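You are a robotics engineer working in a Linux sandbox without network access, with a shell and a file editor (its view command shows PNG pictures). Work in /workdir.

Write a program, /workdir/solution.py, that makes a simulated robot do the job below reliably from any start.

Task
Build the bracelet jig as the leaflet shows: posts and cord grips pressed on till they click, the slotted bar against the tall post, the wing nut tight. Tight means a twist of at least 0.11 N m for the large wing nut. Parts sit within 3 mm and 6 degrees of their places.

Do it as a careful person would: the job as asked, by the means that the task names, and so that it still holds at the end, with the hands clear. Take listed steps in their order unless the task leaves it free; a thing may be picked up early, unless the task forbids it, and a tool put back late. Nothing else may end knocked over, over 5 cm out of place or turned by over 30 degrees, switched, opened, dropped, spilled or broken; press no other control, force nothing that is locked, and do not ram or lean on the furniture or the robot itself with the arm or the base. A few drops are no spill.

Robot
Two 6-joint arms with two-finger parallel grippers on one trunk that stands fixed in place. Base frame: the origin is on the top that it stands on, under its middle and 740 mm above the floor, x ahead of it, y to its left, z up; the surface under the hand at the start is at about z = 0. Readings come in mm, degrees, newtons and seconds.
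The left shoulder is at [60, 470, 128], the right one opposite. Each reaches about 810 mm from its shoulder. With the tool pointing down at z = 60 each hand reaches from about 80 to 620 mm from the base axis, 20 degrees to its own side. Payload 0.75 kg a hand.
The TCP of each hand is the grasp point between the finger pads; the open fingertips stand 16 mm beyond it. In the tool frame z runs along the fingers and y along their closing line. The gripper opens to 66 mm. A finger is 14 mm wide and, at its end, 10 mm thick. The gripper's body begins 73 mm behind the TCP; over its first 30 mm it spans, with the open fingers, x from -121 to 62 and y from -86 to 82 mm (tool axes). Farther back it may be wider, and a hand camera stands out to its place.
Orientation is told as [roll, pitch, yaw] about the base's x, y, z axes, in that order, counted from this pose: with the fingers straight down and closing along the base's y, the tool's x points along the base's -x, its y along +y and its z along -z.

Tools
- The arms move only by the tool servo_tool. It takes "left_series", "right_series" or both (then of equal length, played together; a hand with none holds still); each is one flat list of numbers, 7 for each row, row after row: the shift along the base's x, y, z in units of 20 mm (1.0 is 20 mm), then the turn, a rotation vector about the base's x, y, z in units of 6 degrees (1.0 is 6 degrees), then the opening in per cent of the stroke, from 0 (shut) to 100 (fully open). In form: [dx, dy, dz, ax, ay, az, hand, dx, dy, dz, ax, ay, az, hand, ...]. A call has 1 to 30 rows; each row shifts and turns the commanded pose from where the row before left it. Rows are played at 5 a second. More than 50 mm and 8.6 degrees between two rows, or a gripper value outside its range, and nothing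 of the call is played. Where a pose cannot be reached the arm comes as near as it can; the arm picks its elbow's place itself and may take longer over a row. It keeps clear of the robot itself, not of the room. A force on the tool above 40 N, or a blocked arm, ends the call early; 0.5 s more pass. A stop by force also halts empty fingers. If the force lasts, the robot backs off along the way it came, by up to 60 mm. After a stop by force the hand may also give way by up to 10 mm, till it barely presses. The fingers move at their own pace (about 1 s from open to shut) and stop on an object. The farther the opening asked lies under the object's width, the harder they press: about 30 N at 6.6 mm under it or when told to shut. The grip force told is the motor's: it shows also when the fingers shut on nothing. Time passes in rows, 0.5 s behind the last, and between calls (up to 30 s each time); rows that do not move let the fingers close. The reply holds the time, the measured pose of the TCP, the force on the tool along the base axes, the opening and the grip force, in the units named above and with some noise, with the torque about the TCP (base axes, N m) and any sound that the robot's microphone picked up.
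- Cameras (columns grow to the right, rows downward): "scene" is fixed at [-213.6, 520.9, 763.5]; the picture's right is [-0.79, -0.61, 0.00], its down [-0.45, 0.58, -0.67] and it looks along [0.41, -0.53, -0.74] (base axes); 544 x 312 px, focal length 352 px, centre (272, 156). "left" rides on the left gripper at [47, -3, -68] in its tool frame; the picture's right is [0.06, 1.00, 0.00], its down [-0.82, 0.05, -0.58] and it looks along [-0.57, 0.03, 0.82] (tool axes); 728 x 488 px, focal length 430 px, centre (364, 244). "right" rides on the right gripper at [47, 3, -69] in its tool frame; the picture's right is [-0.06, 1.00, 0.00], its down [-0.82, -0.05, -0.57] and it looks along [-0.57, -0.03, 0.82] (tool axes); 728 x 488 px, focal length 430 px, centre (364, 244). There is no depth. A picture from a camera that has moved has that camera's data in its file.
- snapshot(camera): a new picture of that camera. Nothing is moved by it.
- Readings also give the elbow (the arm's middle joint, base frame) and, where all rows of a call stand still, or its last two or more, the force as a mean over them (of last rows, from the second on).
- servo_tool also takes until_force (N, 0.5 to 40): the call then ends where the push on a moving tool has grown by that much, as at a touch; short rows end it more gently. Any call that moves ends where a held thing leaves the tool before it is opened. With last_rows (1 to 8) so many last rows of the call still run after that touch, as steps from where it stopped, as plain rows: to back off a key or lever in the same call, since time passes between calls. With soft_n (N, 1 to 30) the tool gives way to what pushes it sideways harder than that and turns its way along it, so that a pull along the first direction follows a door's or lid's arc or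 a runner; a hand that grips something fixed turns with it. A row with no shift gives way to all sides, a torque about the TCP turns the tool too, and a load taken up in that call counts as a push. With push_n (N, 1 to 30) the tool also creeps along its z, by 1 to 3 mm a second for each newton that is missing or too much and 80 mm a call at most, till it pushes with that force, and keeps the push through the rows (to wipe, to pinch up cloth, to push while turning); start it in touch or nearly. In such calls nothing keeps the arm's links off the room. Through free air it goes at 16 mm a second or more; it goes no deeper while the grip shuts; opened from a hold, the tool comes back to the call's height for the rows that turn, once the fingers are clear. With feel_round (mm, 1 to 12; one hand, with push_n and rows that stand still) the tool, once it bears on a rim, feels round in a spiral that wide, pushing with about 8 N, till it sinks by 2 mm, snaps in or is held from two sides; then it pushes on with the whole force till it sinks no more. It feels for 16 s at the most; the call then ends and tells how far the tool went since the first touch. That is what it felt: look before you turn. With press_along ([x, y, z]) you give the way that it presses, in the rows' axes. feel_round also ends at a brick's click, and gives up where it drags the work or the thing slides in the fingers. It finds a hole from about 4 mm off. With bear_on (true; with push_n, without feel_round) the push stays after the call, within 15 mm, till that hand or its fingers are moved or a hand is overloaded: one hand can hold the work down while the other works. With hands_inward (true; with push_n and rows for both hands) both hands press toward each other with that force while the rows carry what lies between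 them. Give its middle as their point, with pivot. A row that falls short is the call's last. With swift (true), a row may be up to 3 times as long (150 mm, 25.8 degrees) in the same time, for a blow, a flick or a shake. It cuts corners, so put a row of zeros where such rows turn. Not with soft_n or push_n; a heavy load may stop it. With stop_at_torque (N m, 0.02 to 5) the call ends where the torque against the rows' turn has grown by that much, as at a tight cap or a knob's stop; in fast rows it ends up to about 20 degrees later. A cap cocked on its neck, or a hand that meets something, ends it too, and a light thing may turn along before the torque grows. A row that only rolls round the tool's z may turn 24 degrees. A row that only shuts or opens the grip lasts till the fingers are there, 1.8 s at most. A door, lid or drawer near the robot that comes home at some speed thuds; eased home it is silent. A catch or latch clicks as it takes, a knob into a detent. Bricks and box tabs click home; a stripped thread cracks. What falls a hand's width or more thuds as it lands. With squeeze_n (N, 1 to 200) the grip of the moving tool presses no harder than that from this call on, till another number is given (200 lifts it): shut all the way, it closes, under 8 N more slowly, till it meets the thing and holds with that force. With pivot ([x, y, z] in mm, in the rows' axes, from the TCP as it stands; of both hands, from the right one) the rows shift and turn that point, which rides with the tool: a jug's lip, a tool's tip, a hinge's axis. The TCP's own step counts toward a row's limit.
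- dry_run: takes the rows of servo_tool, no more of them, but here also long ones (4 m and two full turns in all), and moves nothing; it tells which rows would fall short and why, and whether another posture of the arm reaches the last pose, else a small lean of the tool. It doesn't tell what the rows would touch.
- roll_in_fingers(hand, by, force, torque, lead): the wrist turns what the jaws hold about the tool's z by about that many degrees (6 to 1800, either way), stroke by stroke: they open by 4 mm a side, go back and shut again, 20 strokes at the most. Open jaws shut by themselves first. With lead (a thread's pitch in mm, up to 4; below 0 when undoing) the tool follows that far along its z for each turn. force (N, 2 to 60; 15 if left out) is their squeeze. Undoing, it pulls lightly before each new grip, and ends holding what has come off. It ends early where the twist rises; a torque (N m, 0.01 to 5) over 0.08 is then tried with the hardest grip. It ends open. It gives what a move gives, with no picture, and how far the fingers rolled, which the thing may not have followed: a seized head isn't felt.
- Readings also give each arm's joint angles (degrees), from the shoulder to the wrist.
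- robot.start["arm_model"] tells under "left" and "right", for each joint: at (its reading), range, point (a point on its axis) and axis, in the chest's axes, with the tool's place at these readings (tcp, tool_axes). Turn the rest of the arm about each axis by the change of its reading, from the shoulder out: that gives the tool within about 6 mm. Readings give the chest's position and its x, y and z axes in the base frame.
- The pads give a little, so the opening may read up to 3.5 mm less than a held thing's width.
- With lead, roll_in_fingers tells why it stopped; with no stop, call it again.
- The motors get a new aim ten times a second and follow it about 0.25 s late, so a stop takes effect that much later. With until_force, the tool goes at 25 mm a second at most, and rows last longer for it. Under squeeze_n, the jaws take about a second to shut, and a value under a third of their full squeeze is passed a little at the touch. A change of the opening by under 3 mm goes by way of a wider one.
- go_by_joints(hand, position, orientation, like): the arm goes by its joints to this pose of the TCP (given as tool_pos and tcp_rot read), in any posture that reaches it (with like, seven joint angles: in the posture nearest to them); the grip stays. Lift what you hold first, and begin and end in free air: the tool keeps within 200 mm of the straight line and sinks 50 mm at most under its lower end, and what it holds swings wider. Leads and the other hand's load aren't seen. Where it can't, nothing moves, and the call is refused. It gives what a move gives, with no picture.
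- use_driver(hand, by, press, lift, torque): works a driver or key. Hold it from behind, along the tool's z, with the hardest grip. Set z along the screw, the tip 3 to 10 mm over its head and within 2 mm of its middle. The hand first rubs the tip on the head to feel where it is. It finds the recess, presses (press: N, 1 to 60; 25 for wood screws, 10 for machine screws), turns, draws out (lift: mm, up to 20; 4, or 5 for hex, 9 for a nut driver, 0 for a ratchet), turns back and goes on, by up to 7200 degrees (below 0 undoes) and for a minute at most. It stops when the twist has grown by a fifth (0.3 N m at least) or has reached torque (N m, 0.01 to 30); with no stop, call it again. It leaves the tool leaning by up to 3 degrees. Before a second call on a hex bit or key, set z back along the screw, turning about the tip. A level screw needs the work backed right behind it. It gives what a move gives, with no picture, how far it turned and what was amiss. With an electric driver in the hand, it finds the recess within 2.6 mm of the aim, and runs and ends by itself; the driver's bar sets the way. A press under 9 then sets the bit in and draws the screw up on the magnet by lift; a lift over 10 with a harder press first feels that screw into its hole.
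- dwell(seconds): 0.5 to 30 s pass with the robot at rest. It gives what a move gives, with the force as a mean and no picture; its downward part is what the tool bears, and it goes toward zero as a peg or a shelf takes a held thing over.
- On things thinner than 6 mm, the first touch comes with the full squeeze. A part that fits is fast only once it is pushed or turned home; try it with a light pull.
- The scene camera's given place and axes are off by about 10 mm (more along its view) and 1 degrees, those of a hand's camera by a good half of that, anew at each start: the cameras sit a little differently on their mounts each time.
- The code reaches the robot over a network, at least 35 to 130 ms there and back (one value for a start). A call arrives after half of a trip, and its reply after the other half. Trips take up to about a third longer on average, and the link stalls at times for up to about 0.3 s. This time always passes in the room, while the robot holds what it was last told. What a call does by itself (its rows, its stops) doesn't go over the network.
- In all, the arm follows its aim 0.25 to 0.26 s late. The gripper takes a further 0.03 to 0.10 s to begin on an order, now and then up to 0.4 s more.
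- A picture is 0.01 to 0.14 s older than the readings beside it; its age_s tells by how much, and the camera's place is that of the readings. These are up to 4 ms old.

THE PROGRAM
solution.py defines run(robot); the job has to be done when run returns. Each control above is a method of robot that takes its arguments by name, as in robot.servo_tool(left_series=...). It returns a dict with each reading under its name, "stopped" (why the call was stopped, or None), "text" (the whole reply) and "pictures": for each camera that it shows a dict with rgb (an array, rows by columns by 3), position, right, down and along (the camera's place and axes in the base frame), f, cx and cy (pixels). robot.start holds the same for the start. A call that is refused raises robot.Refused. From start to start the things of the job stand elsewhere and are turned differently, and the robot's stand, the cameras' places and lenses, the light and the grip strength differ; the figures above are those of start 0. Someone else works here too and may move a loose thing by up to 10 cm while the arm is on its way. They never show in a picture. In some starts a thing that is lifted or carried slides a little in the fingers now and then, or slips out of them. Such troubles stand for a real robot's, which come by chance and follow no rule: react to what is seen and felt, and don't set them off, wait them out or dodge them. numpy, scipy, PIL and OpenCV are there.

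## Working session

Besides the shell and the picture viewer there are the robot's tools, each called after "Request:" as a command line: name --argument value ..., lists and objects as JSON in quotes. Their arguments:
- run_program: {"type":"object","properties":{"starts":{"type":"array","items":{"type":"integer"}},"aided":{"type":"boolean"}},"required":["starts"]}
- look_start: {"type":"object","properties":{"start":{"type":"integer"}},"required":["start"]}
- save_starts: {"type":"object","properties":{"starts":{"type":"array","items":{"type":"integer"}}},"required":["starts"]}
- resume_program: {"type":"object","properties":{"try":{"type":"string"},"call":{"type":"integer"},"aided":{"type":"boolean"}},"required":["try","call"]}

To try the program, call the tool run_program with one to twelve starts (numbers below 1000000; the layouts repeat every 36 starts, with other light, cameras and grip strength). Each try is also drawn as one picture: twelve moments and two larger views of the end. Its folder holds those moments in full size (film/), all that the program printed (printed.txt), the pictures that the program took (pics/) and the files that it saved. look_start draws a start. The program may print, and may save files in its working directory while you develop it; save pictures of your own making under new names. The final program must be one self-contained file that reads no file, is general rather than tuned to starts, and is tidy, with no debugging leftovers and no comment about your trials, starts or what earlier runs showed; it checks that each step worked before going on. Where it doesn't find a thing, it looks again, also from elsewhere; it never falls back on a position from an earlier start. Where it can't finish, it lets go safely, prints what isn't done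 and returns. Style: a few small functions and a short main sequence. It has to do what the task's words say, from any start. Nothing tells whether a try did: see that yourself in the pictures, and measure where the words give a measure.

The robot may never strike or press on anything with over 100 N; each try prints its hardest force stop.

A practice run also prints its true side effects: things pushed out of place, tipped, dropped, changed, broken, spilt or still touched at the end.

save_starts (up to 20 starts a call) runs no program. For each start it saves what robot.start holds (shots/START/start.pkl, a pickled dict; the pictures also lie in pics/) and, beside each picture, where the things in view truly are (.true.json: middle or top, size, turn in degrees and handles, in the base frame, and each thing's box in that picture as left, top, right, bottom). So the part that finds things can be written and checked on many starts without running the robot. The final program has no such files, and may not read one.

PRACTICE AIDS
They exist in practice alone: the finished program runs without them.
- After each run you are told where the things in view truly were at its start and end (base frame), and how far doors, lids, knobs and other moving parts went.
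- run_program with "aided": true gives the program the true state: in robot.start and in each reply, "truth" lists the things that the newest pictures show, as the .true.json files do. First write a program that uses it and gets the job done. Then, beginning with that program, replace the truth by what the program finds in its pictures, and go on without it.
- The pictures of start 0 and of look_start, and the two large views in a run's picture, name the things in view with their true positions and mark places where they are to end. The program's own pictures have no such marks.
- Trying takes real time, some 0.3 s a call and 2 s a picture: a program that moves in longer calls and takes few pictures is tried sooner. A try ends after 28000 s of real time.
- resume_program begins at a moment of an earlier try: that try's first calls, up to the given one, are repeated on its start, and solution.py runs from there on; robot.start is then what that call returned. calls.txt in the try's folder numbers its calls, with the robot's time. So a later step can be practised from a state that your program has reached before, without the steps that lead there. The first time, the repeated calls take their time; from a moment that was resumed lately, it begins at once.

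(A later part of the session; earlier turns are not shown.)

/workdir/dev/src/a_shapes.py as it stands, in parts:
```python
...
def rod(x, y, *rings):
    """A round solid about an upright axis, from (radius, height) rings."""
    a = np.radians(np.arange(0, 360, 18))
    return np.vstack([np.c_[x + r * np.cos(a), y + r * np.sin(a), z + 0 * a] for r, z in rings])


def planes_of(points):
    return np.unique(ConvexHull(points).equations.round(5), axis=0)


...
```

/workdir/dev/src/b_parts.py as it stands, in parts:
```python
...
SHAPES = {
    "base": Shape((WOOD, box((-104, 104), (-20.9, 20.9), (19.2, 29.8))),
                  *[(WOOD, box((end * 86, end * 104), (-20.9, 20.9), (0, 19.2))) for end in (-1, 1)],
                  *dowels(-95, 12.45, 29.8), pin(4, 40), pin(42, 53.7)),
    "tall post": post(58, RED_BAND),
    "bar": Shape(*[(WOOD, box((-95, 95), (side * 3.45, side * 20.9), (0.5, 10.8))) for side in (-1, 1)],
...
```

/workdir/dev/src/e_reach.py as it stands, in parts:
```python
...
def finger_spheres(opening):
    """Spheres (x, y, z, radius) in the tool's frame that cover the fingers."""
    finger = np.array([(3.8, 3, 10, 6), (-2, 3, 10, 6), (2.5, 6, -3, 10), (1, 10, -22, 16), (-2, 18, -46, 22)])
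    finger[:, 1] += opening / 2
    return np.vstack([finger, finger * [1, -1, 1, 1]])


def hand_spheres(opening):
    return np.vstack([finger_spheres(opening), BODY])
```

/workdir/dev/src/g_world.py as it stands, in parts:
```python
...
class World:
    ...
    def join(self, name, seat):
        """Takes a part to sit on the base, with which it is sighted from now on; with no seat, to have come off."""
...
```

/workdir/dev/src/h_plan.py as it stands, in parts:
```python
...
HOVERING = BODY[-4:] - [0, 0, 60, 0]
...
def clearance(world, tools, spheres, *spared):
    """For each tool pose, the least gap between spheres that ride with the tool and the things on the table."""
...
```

```bash
cd /workdir/dev; cat src/j_*.py; cat hooks.py x_few.py x_gap.py x_drop.py
```

```text
def line_up(world, arm, seat, height, drop=0):
    """Brings the held part over a seat told in the base's frame, so that a dip by drop leaves it at the given height."""
    for looks in range(5):
        look(world, arm, "base")
        goal = world.place("base") @ seat @ inv(arm.grip)
        lever = levers(arm.side, arm.joints, arm.grip)[1]
        hover = pose(lever / lever[2] * drop) @ lifted(goal, height)
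        miss = gap(hover @ arm.grip, arm.tool() @ arm.grip)
        trace("miss", miss)  #dev
        if np.hypot(*miss[:2]) < 0.7 + 0.1 * looks and -2.5 < miss[2] < 3.5 and np.abs(miss[3:]).max() < 2:
            break
        if np.hypot(*miss[:2]) > 10:
            arm.slide(lifted(hover, 15))
        arm.settle(hover, arm.grip)
        arm.bear(0)
    return goal


def carry_over(world, arm, seat, height):
    over = lifted(world.place("base") @ seat @ inv(arm.grip), height)
    if arm.held == "bar":
        over = min((over @ flat(0, y) for y in (-50, 50)),
                   key=lambda m: strain(arm.side, m) - min(clearance(world, m[None], hand_spheres(42)), 40) / 20)
    travel(world, arm, over)


def enter(world, name, entry, depth=2):
    """Fetches a part and lowers it onto its pegs, whose tops stand this high over the seat, till it has sunk below them."""
    arm, seat = fetch(world, name, seats_for(world, name))
    carry_over(world, arm, seat, entry + 24)
    for x, y in (0, 0), (0, 0), (1.4, 0), (-1.4, 0), (0, 1.4), (0, -1.4), (0, 0):
        goal = line_up(world, arm, flat(x, y) @ seat, entry, 5)
        for _ in range(2):
            arm.dip(((arm.tool() - goal) @ arm.grip)[2, 3] - entry + 5)
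            height = ((arm.tool() - goal) @ arm.grip)[2, 3]
            trace("enter", name, ((arm.tool() - goal) @ arm.grip)[:3, 3])  #dev
            if height < entry - depth:
                arm.held = None
                world.join(name, seat)
                return arm, height
        arm.dip(-8)
        world.put("base", world.place("base"), 3)
    raise Trouble(f"the {name} did not go onto its seat")


def check_seat(world, arm, name):
    """Looks whether a part is on its seat and notes where it is. Gives its shift and turn from its place."""
    seat = seats_for(world, name)[0]
    starts, doubt = [world.seats.get(name, seat) if name == "bar" else seat], spread(2, 1.5, 1.5, 1.5, 1.5, 3)
    if name == "wing nut":
        starts = [world.seats.get(name, lifted(seat, 4)) @ flat(0, 0, 0, yaw) for yaw in range(0, 180, 20)]
        doubt = spread(0.3, 0.3, 2, 0.5, 0.5, 12)
    world.put("base", world.place("base"), 5)
    base = look(world, arm, "base")
    score, seen = world.sight_seated(name, base, starts, doubt) if base else (0, seat)
    miss = gap(seat, seen)
    trace("SEATED", name, score, miss)  #dev
    if score < 0.65 or np.hypot(miss[0] * (name != "bar"), miss[1]) > 4 or miss[2] < -3.5:
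        raise Trouble(f"the {name} is not on its seat")
    if name == "bar":
        seat = starts[0]
    elif name == "short post":
        seat = seat @ flat(*miss[:2], 0, miss[5])
    elif name == "wing nut":
        seat = seat @ flat(0, 0, max(miss[2], 0), yaw_of(seen))
    world.join(name, seat)
    return miss


def approach(world, name):
    """Brings the best placed hand over a part's seat. Gives the arm, and its pose for holding the part there."""
    seats = seats_for(world, name)
    costs = hold_costs(world, name, world.place("base") @ seats, True)
    seat, column = cheapest(costs)
    arm, k = hold_of(world, name, column)
    hold = seats[seat] @ GRASPS[name][k].tool
    if np.isinf(costs.min()):
        raise Trouble(f"the {name} on the jig is out of reach")
    take_turn(world, arm)
    arm.opening = min(GRASPS[name][k].width + 16, 66)
    travel(world, arm, lifted(world.place("base") @ hold, 45))
    return arm, hold


def take_hold(world, arm, hold):
    """Shuts the fingers on a part of the jig."""
    for height in 20, 0:
        arm.settle(lifted(world.place("base") @ hold, height), sideways=1, height=1.5)
        if height:
            look(world, arm, "base")
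    arm.clicks = 0
    arm.set_fingers(0)


def press(world, arm, name):
    """Presses harder and harder till the part clicks, and lets go of it."""
    for push in 14, 22, 30:
        arm.bear(push)
        trace("press", name, push, arm.clicks)  #dev
        if arm.clicks:
            world.clicked.add(name)
            break
    arm.bear(0)
    let_go(arm)


def press_on(world, name):
    """Presses a post onto its dowels, or a cord grip onto its post; with no click, takes it anew and presses again."""
    if name not in world.seats:
        arm, height = enter(world, name, 12 if "post" in name else 10)
        arm.slide(lifted(arm.tool(), -height), pace=3)
        press(world, arm, name)
        check_seat(world, arm, name)
    for _ in range(3):
        if name in world.clicked:
            return
        arm, hold = approach(world, name)
        take_hold(world, arm, lifted(hold, max(check_seat(world, arm, name)[2], 0)))
        press(world, arm, name)
        miss = check_seat(world, arm, name)
    if name not in world.clicked and miss[2] > 0.6:
        raise Trouble(f"the {name} does not click home")


def bar_gap(world, arm):
    """Looks how far the bar stands off the tall post, by trying one gap after the other on the whole jig's outline."""
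    view, place, scores = View(arm, *arm.snapshot()), world.place("base"), {}
    keep(world, arm, "base")  #dev
    doubt = world.doubt(view, place) + level_doubt(place, 5, 3, 0.3, 0.3)
    for space in 0, 1, 2, 3, 5, 7, 9, 12, 15:
        world.join("bar", SEATS["bar"] @ flat(space, 0))
        scores[space] = max(world.sight("base", view, place @ flat(x, 0), place, doubt, WIDE[k:]).score
                            for x, k in ((0, 1), (0, 3), (-space, 3)))
    space = max(scores, key=scores.get)
    trace("GAP", space, np.array(list(scores.values())))  #dev
    world.join("bar", SEATS["bar"] @ flat(space, 0))
    check_seat(world, arm, "bar")
    return space


def push_bar(world):
    """Till a look shows the bar against the tall post, pushes its far end with the shut fingers."""
    for allowed in 1, 1, 2, 2:
        arm, hold = approach(world, "short post")
        if (space := bar_gap(world, arm)) <= allowed:
            return
        arm.set_fingers(0)
        tips = apply(hold, fingers(0).point)
        tips = tips[tips[:, 2] < tips[:, 2].min() + 12]
        touch = world.place("base") @ pose((104, 0, 30) - tips.min(0) * [1, 0, 1])
        for height in 30, 0:
            arm.settle(touch @ pose((space + 12, 0, height)) @ hold, sideways=2, height=2)
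        arm.slide(touch @ pose((-3, 0, 0)) @ hold, pace=2)
        arm.slide(touch @ pose((5, 0, 0)) @ hold)
        arm.slide(lifted(arm.tool(), 70))
    raise Trouble("the bar does not stay against the tall post")


def lay_bar(world, name):
    """Lays the bar over the two pins, a little off the tall post, and slides it up against that."""
    if name not in world.seats:
        arm, seat = fetch(world, name, seats_for(world, name) @ flat(5, 0))
        carry_over(world, arm, seat, 48)
        arm.slide(lifted(line_up(world, arm, seat, 28), 4), pace=3)
        look(world, arm, None)
        for height in 4, -1:
            arm.slide(world.place("base") @ seat @ pose((-8, 0, height)) @ inv(arm.grip), pace=2)
        world.join(name, SEATS[name])
        let_go(arm)
    push_bar(world)


def lay_washer(world, name):
    if name not in world.seats:
        arm, _ = enter(world, name, 13, 3)
        let_go(arm)
        check_seat(world, arm, name)


def free_nut(arm):
    """Opens the fingers, wide only once their tips are off the washer."""
    if arm.opening == 0:
        arm.bear(0)
        arm.set_fingers(arm.width + 6)
        arm.dip(-3)
    arm.set_fingers(48)


def grip_hub(world, arm):
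    """Opens, turns the wrist back, and takes the nut anew by its hub. Gives how high the nut stands over its seat."""
    for _ in range(4):
        free_nut(arm)
        arm.roll(-50 - arm.joints[5])
        height = check_seat(world, arm, "wing nut")[2]
        hub = world.place("base") @ world.seats["wing nut"]
        goal = min((hub @ flat(0, 0, 0, flip) @ HUB for flip in (0, 180)), key=lambda m: abs(arm.joints_at(m)[5] + 65))
        arm.roll(arm.joints_at(goal)[5] - arm.joints[5])
        far = (arm.tool() - goal)[2, 3] > 15
        arm.settle(lifted(goal, 5 * far), pose((0, 0, 10)), sideways=1, height=1.6)
        if not far:
            arm.set_fingers(0)
            trace("hub", arm.width, gap(goal, arm.tool()))  #dev
            if 8 < arm.width < 16:
                arm.bear(10)
                if (goal - arm.tool())[2, 3] < 3.5:
                    return height
    raise Trouble("the fingers miss the nut's hub")


def stroke(arm):
    """Turns the nut as far as the wrist goes. True if it has met resistance."""
    return not arm.roll(150 - arm.joints[5], stop_at_torque=0.08)


def tighten(arm):
    """Turns on in small steps till the twist is high, or no longer grows much, and gives it as a mean over three."""
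    arm.bear(16)
    twists, means = [0, 0], [0]
    while len(means) < 20 and means[-1] < 0.27 and sum(mean > 0.2 for mean in means) < 5:
        arm.roll(3.5)
        twists.append(arm.twist())
        means.append(np.mean(twists[-3:]))
    trace("twists", np.array(twists), max(means))  #dev
    return max(means)


def run_down(world, arm):
    """Turns the nut down till it is about to clamp the bar."""
    for _ in range(24):
        height = grip_hub(world, arm)
        stroke(arm)
        if height < 2.6:
            free_nut(arm)
            return let_go(arm, 48)
    raise Trouble("the wing nut does not go down")


def screw_on(world, name):
    """Starts the nut by its wing tips, runs it down by its hub, pushing so that the jig cannot turn along, and tightens it."""
    if name in world.seats:
        arm, _ = approach(world, name)
    else:
        arm, height = enter(world, name, 10, 2.2)
        world.join(name, lifted(SEATS[name], height))
        arm.dip(max(height - 4, 1))
        arm.roll(min(90, 160 - arm.joints[5]), stop_at_torque=0.1)
    run_down(world, arm)
    push_bar(world)
    (arm, _), down = approach(world, name), False
    for _ in range(16):
        height = grip_hub(world, arm)
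        if not down:
            down = stroke(arm)
        elif (twist := tighten(arm)) > 0.21 and height < 2.5:
            free_nut(arm)
            return let_go(arm, 48)
        else:
            down = twist > 0.13
    raise Trouble("the wing nut does not get tight")


STEPS = {"tall post": press_on, "bar": lay_bar, "washer": lay_washer, "wing nut": screw_on,
         "short post": press_on, "red grip": press_on, "green grip": press_on}


def free_hands(world):
    """After a mishap: puts back what a hand still holds and draws the hands up."""
    for arm in world.arms:
        if arm.held and arm.width > 1.5:
            try:
                arm.slide(lifted(arm.tool(), 15))
                travel(world, arm, lifted(arm.origin @ inv(arm.grip), 30))
                name = arm.held
                set_down(arm, arm.origin)
                world.put(name, arm.origin, 15)
            except Trouble as trouble:
                print(trouble)
        if arm.tool()[2, 3] < 150 or arm.held:
            arm.bear(0)
            let_go(arm, 48 if arm.width < 16 else None)
        arm.set_fingers(66)


def take_stock(world):
    """Finds the loose parts. One that was last in a hand is looked for on its seat first."""
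    doubtful = [name for name in STEPS if name in world.handled and name not in [*world.now, *world.done]]
    for name in set(doubtful) - {"bar"}:
        world.join(name, None)
    survey(world, [name for name in LOOSE if name not in world.done + doubtful])
    for name in doubtful:
        try:
            check_seat(world, approach(world, name)[0], name)
        except Trouble:
            world.join(name, None)
            survey(world, [name])


def build(world):
    """Takes up the job from where it stands."""
    free_hands(world)
    take_stock(world)
    checkpoint(world)  #dev
    place_base(world, [name for name in STEPS if name not in world.done])
    for name, step in STEPS.items():
        if name not in world.done:
            step(world, name)
            world.done.append(name)
            checkpoint(world)  #dev


def withdraw(world):
    free_hands(world)
    for arm in world.arms:
        park(world, arm)


def attempt(task, world, times):
    """Tries a task till it ends without trouble."""
    for _ in range(times):
        try:
            return task(world)
        except Exception as trouble:
            trace("TROUBLE", trouble if isinstance(trouble, Trouble) else __import__("traceback").format_exc())  #dev
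            print(trouble)


def run(robot):
    robot = SPY[0] = Spy(robot)  #dev
    world = World([Arm(robot, side) for side in SIDES])
    attempt(build, world, 10)
    attempt(withdraw, world, 3)
    left = [name for name in STEPS if name not in world.done]
    print("Not done: " + ", ".join(left) if left else "The jig is built.")
import pickle,os,time,json
class Spy:
    def __init__(s,r):
        s.r=r;s.start=r.start;s.Refused=r.Refused;s.log=[];s.out=open('trace.txt','w');s.truth=r.start.get('truth');s.n=0
    def __getattr__(s,name):
        def call(**k):
            rep=getattr(s.r,name)(**k);s.n+=1
            s.log.append((name,k,{**rep,'pictures':{c:{a:b for a,b in p.items() if a!='rgb'} for c,p in rep.get('pictures',{}).items()}}))
            if name=='snapshot': s.truth=rep.get('truth')
            else:
                ex=[x for x in rep['text'].split('\n') if not x.startswith(('left_','right_','chest','time','left joints','right joints','stops so','truth'))]
                sd='left' if 'left_series' in k or k.get('hand')=='left' else 'right'
                if name!='dry_run':
                    ser=np.reshape(k.get(sd+'_series',[0]*7),(-1,7))
                    s.out.write(f"   #{s.n} {name[:5]} {sd[0]} n{len(ser)} d{(ser[:,:3].sum(0)*20).round(1)} {({a:b for a,b in k.items() if 'series' not in a}) or ''} -> {rep[sd+'_tool_pos']} {rep[sd+'_tcp_rot']} F{rep[sd+'_contact_force']} Tz{rep[sd+'_torque'][2]} w{rep[sd+'_grip_width']} {' | '.join(ex)}\n");s.out.flush()
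            return rep
        return call
    def save(s): pickle.dump(s.log,open('calls.pkl','wb'))
SPY=[None]
def trace(*a):
    t=' '.join(str(np.round(x,2)) if isinstance(x,(np.ndarray,float,np.floating)) else str(x) for x in a)
    if SPY[0]: SPY[0].out.write(f'[{SPY[0].n}] '+t+'\n');SPY[0].out.flush()
    else: print(t)
np.set_printoptions(precision=2,suppress=True,linewidth=200)
def overlay(view,bodies,sc=2,crop=True,others=()):
    im=cv2.resize(view.rgb.astype('uint8'),None,fx=sc,fy=sc,interpolation=cv2.INTER_CUBIC);allp=[np.zeros((0,2))]
    for k,(s,m) in enumerate(bodies):
        i,uv,step,sides=visible_edges(view,s,m,[b for j,b in enumerate(bodies) if j!=k]+list(others))
        for a,d in zip(uv,step):
            p,q=((a-d*.25+.5)*sc-.5)*16,((a+d*.25+.5)*sc-.5)*16
            cv2.line(im,tuple(p.astype(int).tolist()),tuple(q.astype(int).tolist()),[(255,0,255),(0,80,255),(0,255,255),(255,255,0)][k%4],1,cv2.LINE_AA,4)
        allp.append(uv)
    if crop and len(np.vstack(allp)):
        allp=np.vstack(allp)*sc;lo=np.maximum(allp.min(0)-25,0).astype(int);hi=(allp.max(0)+25).astype(int);im=im[lo[1]:hi[1],lo[0]:hi[0]]
    return im
def shot(world,view,name,seen):
    if not SPY[0]: return
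    a=view.arm;B=[(world.shapes[name],seen.m if seen else inv(view.camera())@world.place(name))] if name in world.now else []
    if a.held and a.held!=name: B.append((world.shapes[a.held],a.hand_eye@a.grip))
    cv2.imwrite(f'o{SPY[0].n:03d}.jpg',overlay(view,B,1,False,[(view.fingers,a.hand_eye)])[...,::-1],[cv2.IMWRITE_JPEG_QUALITY,92])
    if SPY[0].truth: trace('   truth',' '.join(f"{t['name'][:12]}:{t['centre']}y{t['yaw']}t{t['tilt']}z{t['foot_top_z']}".replace('.0','').replace(' ','') for t in SPY[0].truth if any(k and (k.split()[-1] if 'post' not in k else k.split()[0]) in t['name'] for k in (name,a.held)) ))
def _st(o): return {k:v for k,v in o.__dict__.items() if k not in('robot','reply')}
def keep(world,arm,name):
    if SPY[0]: checkpoint(world,dict(side=arm.side,name=name,pic=sum(c[0]=='snapshot' for c in SPY[0].log),truth=SPY[0].truth))
def checkpoint(world,look=None):
    if not SPY[0]: return
    d=dict(arms=[_st(a) for a in world.arms],
      stays=[{**s.__dict__,'sightings':[[world.arms.index(x[0]),*x[1:]] for x in s.sightings]} for s in world.stays],now={k:world.stays.index(v) for k,v in world.now.items()},
      rest={k:v for k,v in world.__dict__.items() if k not in('shapes','arms','stays','now','last')},n=SPY[0].n,time=max(a.reply['time'] for a in world.arms))
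    if look: return pickle.dump({**d,**look},open(f'lk{SPY[0].n:03d}.pkl','wb'))
    pickle.dump(d,open(f'ck{SPY[0].n:03d}.pkl','wb'));trace('CHECKPOINT',*[np.r_[a.offsets,gap(np.eye(4),a.skew)].round(1) for a in world.arms])
def restore(robot,f):
    d=pickle.load(open(f,'rb'));arms=[]
    for s in d['arms']:
        a=Arm.__new__(Arm);a.slack=np.zeros(6);a.push=0;a.moves=5;a.held_width=0;a.__dict__.update(s);a.robot=robot;a.reply=robot and robot.start;arms.append(a)
    w=World.__new__(World);w.__dict__.update(d['rest']);w.arms=arms;w.shapes=dict(SHAPES);w.stays=[]
    w.join('base',np.eye(4));w.__dict__.setdefault('clicked',set());w.__dict__.setdefault('lost',set());w.__dict__.setdefault('handled',{k[0] for k in w.tried})
    for s in d['stays']:
        t=Stay.__new__(Stay);t.__dict__.update(s);t.sightings=[[arms[x[0]],*x[1:]] for x in s['sightings']];w.stays.append(t)
    w.now={k:w.stays[i] for k,i in d['now'].items()}
    if robot and robot is SPY[0]: robot.n=d['n']
    return w

def attempt(task,world,times):
    last=collections.Counter()
    for _ in range(times+10):
        try: return task(world)
        except Exception as trouble:
            trace("TROUBLE", trouble if isinstance(trouble, Trouble) else __import__("traceback").format_exc());print(str(trouble)[:70])
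            world.troubled=1;checkpoint(world);del world.troubled
            last[len(world.done)]+=1+2*('not found' in str(trouble) or 'no way' in str(trouble))
            if last[len(world.done)]>3 or 'no way' in str(trouble) or not isinstance(trouble,Trouble): return

_push_bar,_N=push_bar,[0]
def push_bar(world):
    _N[0]+=1
    if _N[0]<3:
        arm, hold = approach(world, "bar");look(world,arm,'base');take_hold(world,arm,hold)
        arm.slide(lifted(arm.tool(), 2), pace=2);arm.slide(pose(5 * world.place("base")[:3, 0]) @ arm.tool(), pace=2);arm.dip(2);let_go(arm)
    _push_bar(world)

_travel,_DROPPED=travel,set()
DROP=['tall post','bar','washer','wing nut','short post','red grip','green grip']
def travel(world,arm,goal):
    if arm.held in DROP and arm.held not in world.__dict__.setdefault('dropped',set()) and tilt_of(arm.origin)<20:
        world.dropped.add(arm.held);rng=np.random.default_rng(int(abs(arm.joints).sum()*1000))
        def play(tools):
            del arm.play
            arm.play(tools[:max(2,int(len(tools)*rng.uniform(.1,.75)))]);trace('DROP',arm.held,arm.tool()[:3,3]);arm.set_fingers(arm.width+14);arm.set_fingers(0)
            raise Trouble('test drop of '+arm.held)
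        arm.play=play
    _travel(world,arm,goal)
```

```bash
cd /workdir/dev; cat t_dry.py; cat x_dry.py; cat sm.py; cat tr.sh; cat t_plan.py
```

```text
exec(open('/workdir/dev/dv.py').read())
o=pickle.load(open(glob.glob('/workdir/runs/060*/dry.pkl')[0],'rb'))
D=[]
for side,t,c,n,r in o:
    m=re.search(r'row %d: ([^;]*); short by ([\d.]+)'%n,r)
    D.append((side,t,c,float(m[2]) if m else 0,m[1] if m else '', 'fall short' in r))
if __name__=='__main__':
  print(collections.Counter(d[4] for d in D),sum(d[5] and not d[3] for d in D))
  for reg in (0,1):
    for lo in range(-8,45,6):
        S=[d for d in D if (abs(d[1][1,3])>200)==reg and lo<=d[2]<lo+6];print('shoulder' if reg else 'mast',lo,len(S),sum(d[3]>0 for d in S),end=' | ')
    print()
  for d in sorted([d for d in D if d[3] and d[2]>14],key=lambda d:-d[2])[:26]:
    t=d[1];print(d[0][0],t[:3,3].round(),'yaw %.0f lean %.0f c %.0f short %.0f'%(yaw_of(t@DOWN),180-tilt_of(t),d[2],d[3]),joints_for(d[0],t).round())

def run(robot):
    world=World([Arm(robot,s) for s in SIDES]);rng=np.random.default_rng(1);out=[]
    for arm in world.arms: park(world,arm)
    for arm in world.arms:
        sg=SIDES[arm.side];n=0
        while n<330:
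            x,y=(rng.uniform(-40,260),rng.uniform(200,460)) if n%2 else (rng.uniform(-40,170),rng.uniform(-120,200))
            t=flat(x,y*sg,rng.choice([18,30,50,90]),rng.uniform(-180,180))@pose(turn=(0,rng.choice([0,0,10,-10,20,-20]),0))@DOWN
            c=clearance(world,t[None],hand_spheres(40))[0]
            if not -8<c<45 or not np.isfinite(strain(arm.side,t)+strain(arm.side,drawn_back(t,50))): continue
            path=[arm.tool(),*swing(arm,arm.tool(),lifted(t,240-t[2,3]))[::-1][::4][::-1],t]
            rows=[[*(b-a)[:3,3]/20,*turn_of(b@inv(a))/6,60] for a,b in zip(path,path[1:])]
            try: r=robot.dry_run(**{arm.side+'_series':np.ravel(rows).tolist()})['text']
            except Exception as e: r='REFUSED '+str(e)
            out.append((arm.side,t,c,len(rows),r));n+=1
    pickle.dump(out,open('dry.pkl','wb'))
# compact summaries: sm.py prefix
import sys,re,glob,subprocess
for d in sorted(glob.glob(f'/workdir/runs/{sys.argv[1]}*')):
    out=[];nut=[]
    for x in subprocess.run(['./ts.sh',d.split('/')[-1]],capture_output=True,text=True).stdout.strip().split(' | '):
        if re.fullmatch(r'-?[\d.]+(\(.*\))?|STOP',x): nut.append(x);continue
        if nut: out.append(f'nut{len(nut)}:{nut[0]}..{" ".join(nut[1:][-2:])}'+''.join(' '+n for n in nut if '(' in n and float(n.split('(')[1][:-1])<.69));nut=[]
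        m=re.match(r'(\[\d+\])S:(\w+) ([\d.]+) (.*)',x)
        if m:
            v=[float(a) for a in m[4].split(',')]
            out.append(m[2] if float(m[3])>.78 and max(map(abs,v))<.9 else x)
        elif x=='p14/1' or 'workplace' in x: pass
        elif x.startswith('tw'): out.append('tw'+x.split()[-1])
        elif 'shift' in x: out.append(re.sub(r' \d+ \[.*\] [-\d.]+',' ',x).replace(' 0.0',''))
        else: out.append(x)
    print(d.split('/')[-1],' '.join(out))
#!/bin/bash
# usage: tr.sh run from_call to_call [v]
d=$(ls -d /workdir/runs/$1* | tail -1); grep -v -e "  try" -e "  rating" $d/trace.txt | sed -e 's/array(//g' -e 's/np.float64//g' -e 's/  */ /g' -e 's/\[ /[/g' -e 's/, / /g' -e 's/ servo//' | awk -v a=${2:-0} -v b=${3:-99999} -v v=$4 '{n=$1; gsub(/[^0-9]/,"",n); if(n+0>=a && n+0<=b && (v!="" || $1 !~ /^#/ || $0 ~ /heard|stop|short by/)) print}' | cut -c1-${W:-200}
exec(open('/workdir/dev/lay.py').read().split("if __name__")[0])
trace=lambda *a:None
def world_of(s):
    class R: start=pickle.load(open(f'/workdir/shots/{s}/start.pkl','rb'))
    w=World([Arm(R,x) for x in SIDES]);P=dict(LAY[s][0]);sg=-1 if s in(7,23) else 1
    P.setdefault('leaflet',flat(435 if s in(7,23) else 480,0,0,-90))
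    if 'washer' not in P and 'rest' in P: P['washer']=P['rest']@flat(-27,0,15.7)
    for n,d in(('washer',flat(300,-330*sg,15.7)),('wing nut',flat(320,-260*sg)),('short post',flat(20,200*sg)),('red grip',flat(100,350*sg))): P.setdefault(n,d)
    for n,m in P.items(): w.put(n,m)
    return w
if __name__=='__main__':
  for s in map(int,sys.argv[1:]):
    w=world_of(s);t0=time.time();out=[]
    def shift(world,name,place):
        c=transfer_costs(world,name,world.place(name)[None],place[None]).min()
        out.append(f'MV {name[:3]}({place[0,3]:.0f},{place[1,3]:.0f},{yaw_of(place):.0f}) {c:.1f}');world.put(name,place)
    def pick(world,name,arm,k): out.append(f'{arm.side[0]}{GRASPS[name][k].width:.0f}/{180-tilt_of(GRASPS[name][k].tool):.0f}')
    def trace(*a):
        if a[0]=='workplace': out.append(f'wp {a[1]:.1f}>{a[2]:.1f} n{a[3]};')
        if a[0]=='fetch': out.append(f'{a[1][:3]}:{a[2]:.1f}')
    place_base(w,list(STEPS));t1=time.time()-t0
    for n in STEPS:
        try: fetch(w,n,seats_for(w,n))
        except Trouble as e: out.append('FAIL')
        w.now.pop(n);w.join(n,SEATS[n])
    print(s,*out,f'{t1:.0f}s {time.time()-t0:.0f}s',flush=True)
```

```bash
cd /workdir/dev; grep -n "TROUBLE\|short by" ../runs/059_start36/trace.txt ../runs/059_start35/trace.txt | cut -c1-420 | head -30; ls ../shots | head -50 | tr '\n' ' '; cat lay.py
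```

```text
../runs/059_start36/trace.txt:833:   #532 servo l n6 d[  1.1   0.6 -24. ]  -> [84.8, 298.1, 21.3] [-0.1, 0.7, -168.3] F[-1.0, -1.9, 4.4] Tz0.06 w39.9 left hand out of reach, approached as far as the arm can: row 2 (row 2: the arm would meet the robot's body; short by 3.0 mm and 0.0 degrees)
../runs/059_start36/trace.txt:834:[532] TROUBLE the left arm was stopped: out of reach
../runs/059_start36/trace.txt:882:   #571 servo l n6 d[  0.5   1.2 -24.1]  -> [90.7, 301.1, 24.2] [0.9, 0.3, 11.8] F[0.0, -0.7, 4.8] Tz-0.01 w39.7 left hand out of reach, approached as far as the arm can: row 2 (row 2: the arm would meet the robot's body; short by 6.0 mm and 0.0 degrees)
../runs/059_start36/trace.txt:883:[571] TROUBLE the left arm was stopped: out of reach
../runs/059_start36/trace.txt:931:   #610 servo l n6 d[  5.3   0.7 -24.3]  -> [83.3, 296.6, 23.9] [-0.7, 10.8, -168.5] F[0.0, -1.5, 4.9] Tz0.12 w39.9 left hand out of reach, approached as far as the arm can: row 2 (row 2: the arm would meet the robot's body; short by 8.0 mm and 0.0 degrees)
../runs/059_start36/trace.txt:932:[610] TROUBLE the left arm was stopped: out of reach
../runs/059_start36/trace.txt:980:   #649 servo l n6 d[  5.7   1.8 -22.9]  -> [90.8, 299.0, 26.2] [1.0, -9.8, 11.9] F[-0.9, -0.6, 4.5] Tz0.16 w39.8 left hand out of reach, approached as far as the arm can: row 2 (row 2: the arm would meet the robot's body; short by 7.0 mm and 0.0 degrees)
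../runs/059_start36/trace.txt:981:[649] TROUBLE the left arm was stopped: out of reach
../runs/059_start35/trace.txt:307:   #142 servo l n6 d[ -0.1   1.2 -29.5]  -> [77.9, 23.2, 75.4] [0.1, -1.6, -90.8] F[-1.0, 0.2, 3.6] Tz0.0 w0.0 left hand out of reach, approached as far as the arm can: row 1 (row 1: the arm would meet the robot's body; short by 14.0 mm and 0.0 degrees)
../runs/059_start35/trace.txt:308:[142] TROUBLE the left arm was stopped: out of reach
../runs/059_start35/trace.txt:377:   #197 servo l n7 d[-31.7   1.2 -58.8]  -> [75.7, 23.1, 85.3] [0.4, -1.8, -90.5] F[0.5, -1.1, 4.1] Tz-0.01 w0.0 left hand out of reach, approached as far as the arm can: row 3 (row 3: the arm would meet the robot's body; short by 8.0 mm and 0.0 degrees)
../runs/059_start35/trace.txt:378:[197] TROUBLE the left arm was stopped: out of reach
../runs/059_start35/trace.txt:436:   #243 servo r n6 d[ -0.6  -0.6 -31.4]  -> [86.8, 30.0, 55.0] [-2.4, 1.8, 89.6] F[-0.1, -0.2, 3.4] Tz-0.05 w0.0 right hand out of reach, approached as far as the arm can: row 2 (row 2: the arm would meet the robot's body; short by 12.0 mm and 0.0 degrees)
../runs/059_start35/trace.txt:437:[243] TROUBLE the right arm was stopped: out of reach
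0 1 10 11 12 13 14 15 16 17 18 19 2 20 21 22 23 24 25 26 27 28 29 3 30 31 32 33 34 35 4 5 6 7 8 9 exec(open('/workdir/dev/dv.py').read())
LAY={}
for s in range(36):
    T={}
    for f in glob.glob(f'/workdir/shots/{s}/pics/*.true.json'):
        for t in json.load(open(f))['things']: T[t['name']+str(t['centre'])]=t
    P=truth_poses(T.values(),s);lf=[t for t in T.values() if 'leaflet' in t['name']]
    st=pickle.load(open(f'/workdir/shots/{s}/start.pkl','rb'))
    LAY[s]=(P,lf,st['left_tool_pos'],st['right_tool_pos'])
if __name__=='__main__':
  for s,(P,lf,l,r) in LAY.items():
    print(s,' '.join(f"{n[:2]}{'' if n[:2]!='ba' else n[2]}:{P[n][0,3]:.0f},{P[n][1,3]:.0f},{yaw_of(P[n]):.0f}" if n in P else n[:2]+':-' for n in ['base','tall post','bar','washer','wing nut','short post','red grip','green grip']),'L',lf and (lf[0]['centre'][:2],lf[0]['yaw']))
```

```bash
cd /workdir/dev; cat dv.py; cat > t_dry2.py <<'E'
exec(open('/workdir/dev/t_dry.py').read().split("if __name__")[0])
class W: 
    now={'robot':1};shapes=dict(SHAPES);place=lambda s,n:np.eye(4)
def test(hulls,label):
    import copy
    w=W();w.shapes['robot']=copy.copy(SHAPES['robot'])
    if hulls: w.shapes['robot'].hulls=[planes_of(h) for h in hulls]
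    T=np.array([d[1] for d in D]);c=clearance(w,T,np.vstack([finger_spheres(30),hand_spheres(40),HOVERING]));f=np.array([d[3]>0 for d in D]);reg=np.abs(T[:,1,3])>200
    print(label)
    for r in (0,1):
        print(' ','shoulder' if r else 'mast',' '.join(f'{lo}:{f[(reg==r)&(c>=lo)&(c<hi)].sum()}/{((reg==r)&(c>=lo)&(c<hi)).sum()}' for lo,hi in zip([-99,-15,-9,-3,2,7,12,20],[-15,-9,-3,2,7,12,20,99])))
test(None,'now')
for a,b,c,d,e in (125,80,80,60,32),(128,85,80,62,34),(122,80,76,58,30),(130,80,76,64,30):
    test([rod(0,0,(d,0),(d,46)),rod(0,0,(e+8,40),(e+8,110)),np.vstack([rod(0,0,(e,110)),rod(-150,0,(e+4,570))]),*[rod(60,y,(r,0),(r,top)) for y in(-470,470) for r,top in((a,b),(c,150))]],(a,b,c,d,e))
E
python3 t_dry2.py; python3 lay.py | cut -c1-170
```

```text
import pickle,json,glob,os,sys,time
os.environ['OMP_NUM_THREADS']='1';os.environ['OPENBLAS_NUM_THREADS']='1'
for f in sorted(glob.glob('/workdir/dev/src/*.py'))+['/workdir/dev/hooks.py']: exec(compile(open(f).read(),f,'exec'))
cv2.setNumThreads(1)
from PIL import Image
def loadpic(path):
    d=json.load(open(path.replace('.png','.json')));d['rgb']=np.array(Image.open(path).convert('RGB'));return d
def sheet(ims,out='/workdir/dev/m.png',W=1600):
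    x=y=h=0;pos=[]
    for i in ims:
        if x+i.shape[1]>W and x: x=0;y+=h;h=0
        pos.append((x,y));x+=i.shape[1]+2;h=max(h,i.shape[0]+2)
    im=Image.new('RGB',(W,y+h))
    for i,p in zip(ims,pos): im.paste(Image.fromarray(np.ascontiguousarray(i)),p)
    im.save(out)
NAMES={'ruled jig base':'base','slotted jig bar':'bar','nylon washer':'washer','tall jig post':'tall post','large wing nut':'wing nut','short jig post':'short post','hardware rest':'rest','jig leaflet':'leaflet'}
def truth_poses(things,start=0):
    out={}
    for t in things:
        n=NAMES.get(t['name'])
        if t['name']=='cord grip': n='red grip' if (t['centre'][1]>0)!=(start%36 in(7,23)) else 'green grip'
        if n: out[n]=flat(t['centre'][0],t['centre'][1],t['foot_top_z'][0],t['yaw'])
    return out
now
  mast -99:0/0 -15:0/3 -9:7/27 -3:5/27 2:6/33 7:5/30 12:0/59 20:0/151
  shoulder -99:0/0 -15:1/2 -9:26/34 -3:22/33 2:23/34 7:11/31 12:17/51 20:8/145
(125, 80, 80, 60, 32)
  mast -99:0/4 -15:9/26 -9:10/33 -3:4/28 2:0/40 7:0/32 12:0/51 20:0/116
  shoulder -99:33/33 -15:12/17 -9:51/86 -3:9/40 2:3/46 7:0/34 12:0/48 20:0/26
(128, 85, 80, 62, 34)
  mast -99:1/5 -15:8/30 -9:11/35 -3:3/32 2:0/38 7:0/40 12:0/44 20:0/106
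  shoulder -99:37/37 -15:54/76 -9:11/44 -3:6/53 2:0/33 7:0/38 12:0/30 20:0/19
(122, 80, 76, 58, 30)
  mast -99:0/3 -15:4/14 -9:9/35 -3:9/32 2:1/34 7:0/32 12:0/52 20:0/128
  shoulder -99:31/31 -15:7/8 -9:54/80 -3:11/42 2:4/47 7:1/35 12:0/52 20:0/35
(130, 80, 76, 64, 30)
  mast -99:1/4 -15:5/15 -9:14/43 -3:3/29 2:0/29 7:0/34 12:0/57 20:0/119
  shoulder -99:38/39 -15:16/24 -9:51/90 -3:3/41 2:0/42 7:0/36 12:0/36 20:0/22
0 bas:292,184,65 ta:159,-118,26 bar:107,56,-73 wa:312,-18,-117 wi:239,-233,41 sh:52,239,9 re:85,295,104 gr:147,-258,167 L ([485.0, -4.0], -89.0)
1 bas:192,-50,-173 ta:-46,-93,121 bar:194,113,-167 wa:166,-162,-97 wi:- sh:123,16,62 re:27,194,159 gr:57,-330,-98 L ([472.0, 94.0], -93.0)
2 bas:90,-50,-90 ta:8,-115,-56 bar:266,61,29 wa:217,-85,-63 wi:164,-249,100 sh:26,179,-161 re:180,337,137 gr:16,-228,64 L ([498.0, -74.0], -93.0)
3 bas:90,-50,-90 ta:130,-306,-72 bar:155,41,86 wa:229,-113,-95 wi:270,-249,118 sh:24,185,24 re:122,225,108 gr:33,-275,-165 L ([436.0, -173.0], -95.0)
4 bas:171,-144,89 ta:65,-156,138 bar:233,119,99 wa:255,-197,-108 wi:309,-37,3 sh:87,41,-152 re:145,173,56 gr:97,-310,62 L ([491.0, -45.0], -93.0)
5 bas:209,85,-101 ta:170,-200,4 bar:170,-104,170 wa:- wi:355,-234,92 sh:80,41,-65 re:23,258,103 gr:66,-279,-44 L ([480.0, -172.0], -90.0)
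6 bas:90,-50,-90 ta:9,-224,-16 bar:222,144,-100 wa:- wi:- sh:23,123,-154 re:54,250,-87 gr:157,-189,64 L ([445.0, -82.0], -91.0)
7 bas:210,-50,90 ta:288,-22,-110 bar:121,-54,-110 wa:86,119,62 wi:68,269,-178 sh:194,-245,-63 re:101,-311,13 gr:187,157,-54 L []
8 bas:90,50,-90 ta:131,-111,1 bar:233,33,-88 wa:215,-163,-91 wi:309,-182,129 sh:84,268,-106 re:209,176,0 gr:24,-305,-2 L ([427.0, 112.0], -97.0)
9 bas:139,65,-93 ta:39,-81,73 bar:253,131,115 wa:217,-102,-114 wi:- sh:65,127,-32 re:197,301,135 gr:172,-309,29 L ([506.0, -125.0], -90.0)
10 bas:243,-13,-1 ta:117,-225,122 bar:204,145,-88 wa:225,-134,-68 wi:308,-196,71 sh:40,188,82 re:103,266,-48 gr:207,-305,116 L ([502.0, 138.0], -96.0)
11 bas:125,-110,-93 ta:197,-206,-18 bar:216,-32,79 wa:300,-183,-109 wi:- sh:223,139,142 re:- gr:223,-427,-151 L ([497.0, -91.0], -98.0)
12 bas:90,50,-90 ta:145,-72,-18 bar:227,126,76 wa:- wi:372,-111,106 sh:34,107,154 re:116,333,-163 gr:144,-240,122 L ([445.0, 146.0], -100.0)
13 bas:90,-50,-90 ta:106,-241,66 bar:227,57,94 wa:- wi:- sh:18,142,-62 re:286,266,-22 gr:190,-352,110 L ([515.0, -8.0], -93.0)
14 bas:123,109,-83 ta:308,-64,-69 bar:287,137,-41 wa:230,-103,-90 wi:240,10,178 sh:34,115,-38 re:135,294,-124 gr:169,-251,58 L []
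15 bas:90,50,-90 ta:100,-112,30 bar:262,103,-81 wa:189,-69,-55 wi:189,-176,20 sh:0,118,91 re:91,321,150 gr:123,-245,-45 L ([449.0, -57.0], -85.0)
16 bas:47,-192,102 ta:90,1,-117 bar:283,153,68 wa:- wi:- sh:128,199,54 re:108,264,-36 gr:171,-302,80 L []
17 bas:90,-50,-90 ta:7,-163,-74 bar:296,-28,-108 wa:93,-219,-72 wi:180,-180,18 sh:72,109,-157 re:208,164,-39 gr:254,-224,86 L ([498.0, -151.0], -92.0)
18 bas:90,50,-90 ta:59,-94,-93 bar:204,149,-80 wa:180,-23,-87 wi:334,-185,-137 sh:9,177,143 re:158,341,14 gr:95,-264,-78 L ([424.0, 119.0], -89.0)
19 bas:116,-48,104 ta:76,-266,155 bar:273,-30,24 wa:275,-215,-94 wi:166,-206,9 sh:- re:122,332,104 gr:177,-264,74 L ([505.0, -78.0], -95.0)
20 bas:90,50,-90 ta:54,-123,96 bar:241,102,-135 wa:155,-118,-111 wi:338,-197,7 sh:83,316,57 re:252,278,-3 gr:49,-223,89 L ([499.0, 59.0], -93.0)
21 bas:90,50,-90 ta:137,-142,53 bar:213,77,106 wa:242,-120,-90 wi:159,-70,-85 sh:0,102,-29 re:43,279,-2 gr:265,-249,-76 L ([448.0, 55.0], -103.0)
22 bas:125,-99,-79 ta:113,-280,-81 bar:261,30,-55 wa:- wi:- sh:172,168,38 re:62,190,155 gr:200,-389,71 L ([482.0, 30.0], -83.0)
23 bas:172,-98,96 ta:190,247,-145 bar:116,108,-169 wa:- wi:75,202,45 sh:278,-53,113 re:160,-275,-136 gr:212,346,59 L []
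24 bas:129,-51,-93 ta:115,-205,-128 bar:265,124,77 wa:227,-64,-56 wi:260,-227,175 sh:189,136,-36 re:136,279,-11 gr:295,-313,77 L ([502.0, -92.0], -91.0)
25 bas:90,-50,-90 ta:14,-115,-49 bar:272,12,25 wa:263,-97,-125 wi:231,-210,-77 sh:37,114,-150 re:208,269,140 gr:56,-240,-54 L ([506.0, -61.0], -90.0)
26 bas:90,50,-90 ta:30,-130,75 bar:236,118,-126 wa:235,-39,-104 wi:280,-148,169 sh:70,242,-29 re:224,256,51 gr:172,-290,-9 L ([470.0, 104.0], -90.0)
27 bas:135,-73,-90 ta:44,-143,121 bar:236,136,97 wa:- wi:- sh:-16,217,-84 re:118,210,170 gr:213,-379,-122 L ([450.0, 100.0], -87.0)
28 bas:90,0,-90 ta:-1,-142,-90 bar:245,44,-152 wa:- wi:290,-222,162 sh:48,147,-10 re:119,275,-150 gr:25,-226,30 L ([498.0, 73.0], -83.0)
29 bas:90,-50,-90 ta:53,-252,129 bar:232,2,157 wa:282,-185,-113 wi:309,-229,86 sh:127,104,14 re:199,273,62 gr:118,-291,-14 L ([491.0, -135.0], -81.0)
30 bas:90,-50,-90 ta:123,-195,-18 bar:230,-41,87 wa:187,-262,-58 wi:309,-203,156 sh:113,88,89 re:143,275,-133 gr:2,-332,-139 L ([475.0, 39.0], -88.0)
31 bas:129,-40,-99 ta:26,-200,-131 bar:285,77,-81 wa:244,-243,-62 wi:40,-113,123 sh:77,161,96 re:168,275,-65 gr:76,-341,150 L ([504.0, 72.0], -94.0)
32 bas:90,50,-90 ta:52,-178,-151 bar:225,45,15 wa:258,-117,-68 wi:160,-228,85 sh:38,217,90 re:154,314,63 gr:190,-357,16 L ([470.0, 149.0], -82.0)
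33 bas:102,-76,87 ta:36,-181,178 bar:225,99,-84 wa:237,-119,-93 wi:- sh:-13,186,143 re:63,126,117 gr:173,-289,-114 L ([415.0, -122.0], -79.0)
34 bas:90,50,-90 ta:63,-150,132 bar:240,7,-22 wa:- wi:- sh:2,208,-104 re:163,296,40 gr:115,-268,-99 L ([480.0, 137.0], -95.0)
35 bas:98,74,-87 ta:70,-104,-82 bar:217,237,-101 wa:- wi:259,-188,-60 sh:5,164,-125 re:16,259,-170 gr:34,-269,-69 L ([455.0, 11.0], -91.0)
```

```bash
cd /workdir/dev; for r in 055_start31 055_start30 059_start33; do grep -h "found green\|option green\|option red\|found red" ../runs/$r/trace.txt | cut -c1-150; n=$(grep -n "option green" ../runs/$r/trace.txt | head -1 | cut -d: -f1); tail -n +$n ../runs/$r/trace.txt | grep -m1 -B2 "\] grip" | cut -c1-200; done; python3 - <<'E'
import json,glob
for s in (31,30,1):
  for f in glob.glob(f'/workdir/shots/{s}/pics/*scene*.true.json'):
    for t in json.load(open(f))['things']:
        if 'grip' in t['name']: print(s,t['centre'],t['yaw'],t.get('size'))
E
```

```text
[28] found red grip [167.55 274.51  -0.01 114.83   0.01] 0.96
[28] found green grip [  72.66 -342.76    0.    150.3     0.  ] 0.85
[535] option red grip left 54 24.4 180.0 180.0
[565] option green grip right 56 24.4 160.0 160.0
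[584] option green grip left 18 24.4 180.0 179.99
[621] found green grip [178.21 -54.01   0.    52.77   0.  ] 0.96
[621] option green grip left 17 24.4 170.0 170.0
   #572 servo r n6 d[ -2.6  -8.  -23.6]  -> [72.2, -331.8, 17.6] [1.6, 19.0, 61.8] F[1.0, 0.8, 4.6] Tz0.05 w40.4 
   #573 servo r n5 d[0. 0. 0.]  -> [72.0, -332.4, 17.4] [1.5, 19.1, 61.6] F[0.2, 1.4, 5.1] Tz0.1 w23.9 
[573] grip 23.9 [ 1.53 -0.29  0.27  0.36 -0.04 -0.05]
[28] found red grip [142.03 278.61  -0.    47.02   0.  ] 0.96
[28] found green grip [   0.43 -329.61   -0.01   41.17    0.  ] 0.87
[392] option red grip left 54 24.4 180.0 180.0
[414] option green grip right 19 24.4 170.0 170.0
[451] found green grip [  89.29 -316.48    0.     50.95    0.  ] 0.88
[451] option green grip right 90 49 180.0 180.0
   #457 servo r n6 d[ -0.9   0.3 -26.1]  -> [100.4, -311.3, 20.4] [-2.8, -1.7, 52.5] F[0.9, 1.1, 4.8] Tz-0.11 w66.0 
   #458 servo r n5 d[0. 0. 0.]  -> [100.3, -311.7, 19.9] [-2.9, -1.5, 52.5] F[-0.4, -2.4, 7.0] Tz-0.05 w48.2 
[458] grip 48.2 [ 0.84 -0.49 -0.08 -0.12 -0.14  0.12]
[29] found red grip [ 62.08 127.56  -0.02 117.08   0.  ] 0.96
[29] found green grip [ 173.48 -288.07   -0.01   66.05    0.  ] 0.93
[518] option red grip left 54 24.4 180.0 180.0
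[545] option green grip right 54 24.4 180.0 180.0
   #552 servo r n6 d[ -0.1  -1.5 -25.5]  -> [177.7, -290.4, 19.3] [0.1, -0.2, -24.5] F[0.5, 1.7, 5.6] Tz-0.04 w40.3 
   #553 servo r n5 d[-0.  0.  0.]  -> [178.4, -291.7, 19.2] [-0.1, -0.5, -24.7] F[1.2, -1.0, 4.5] Tz-0.08 w24.4 
[553] grip 24.4 [-1.75 -1.1   0.23  0.2  -0.23  0.3 ]
31 [168.0, 275.0, 12.0] -65.0 [25.0, 49.0, 24.0]
31 [76.0, -341.0, 12.0] 150.0 [25.0, 49.0, 24.0]
30 [143.0, 275.0, 12.0] -133.0 [25.0, 49.0, 24.0]
30 [2.0, -332.0, 12.0] -139.0 [25.0, 49.0, 24.0]
1 [27.0, 194.0, 12.0] 159.0 [25.0, 49.0, 24.0]
1 [57.0, -330.0, 12.0] -98.0 [25.0, 49.0, 24.0]
```

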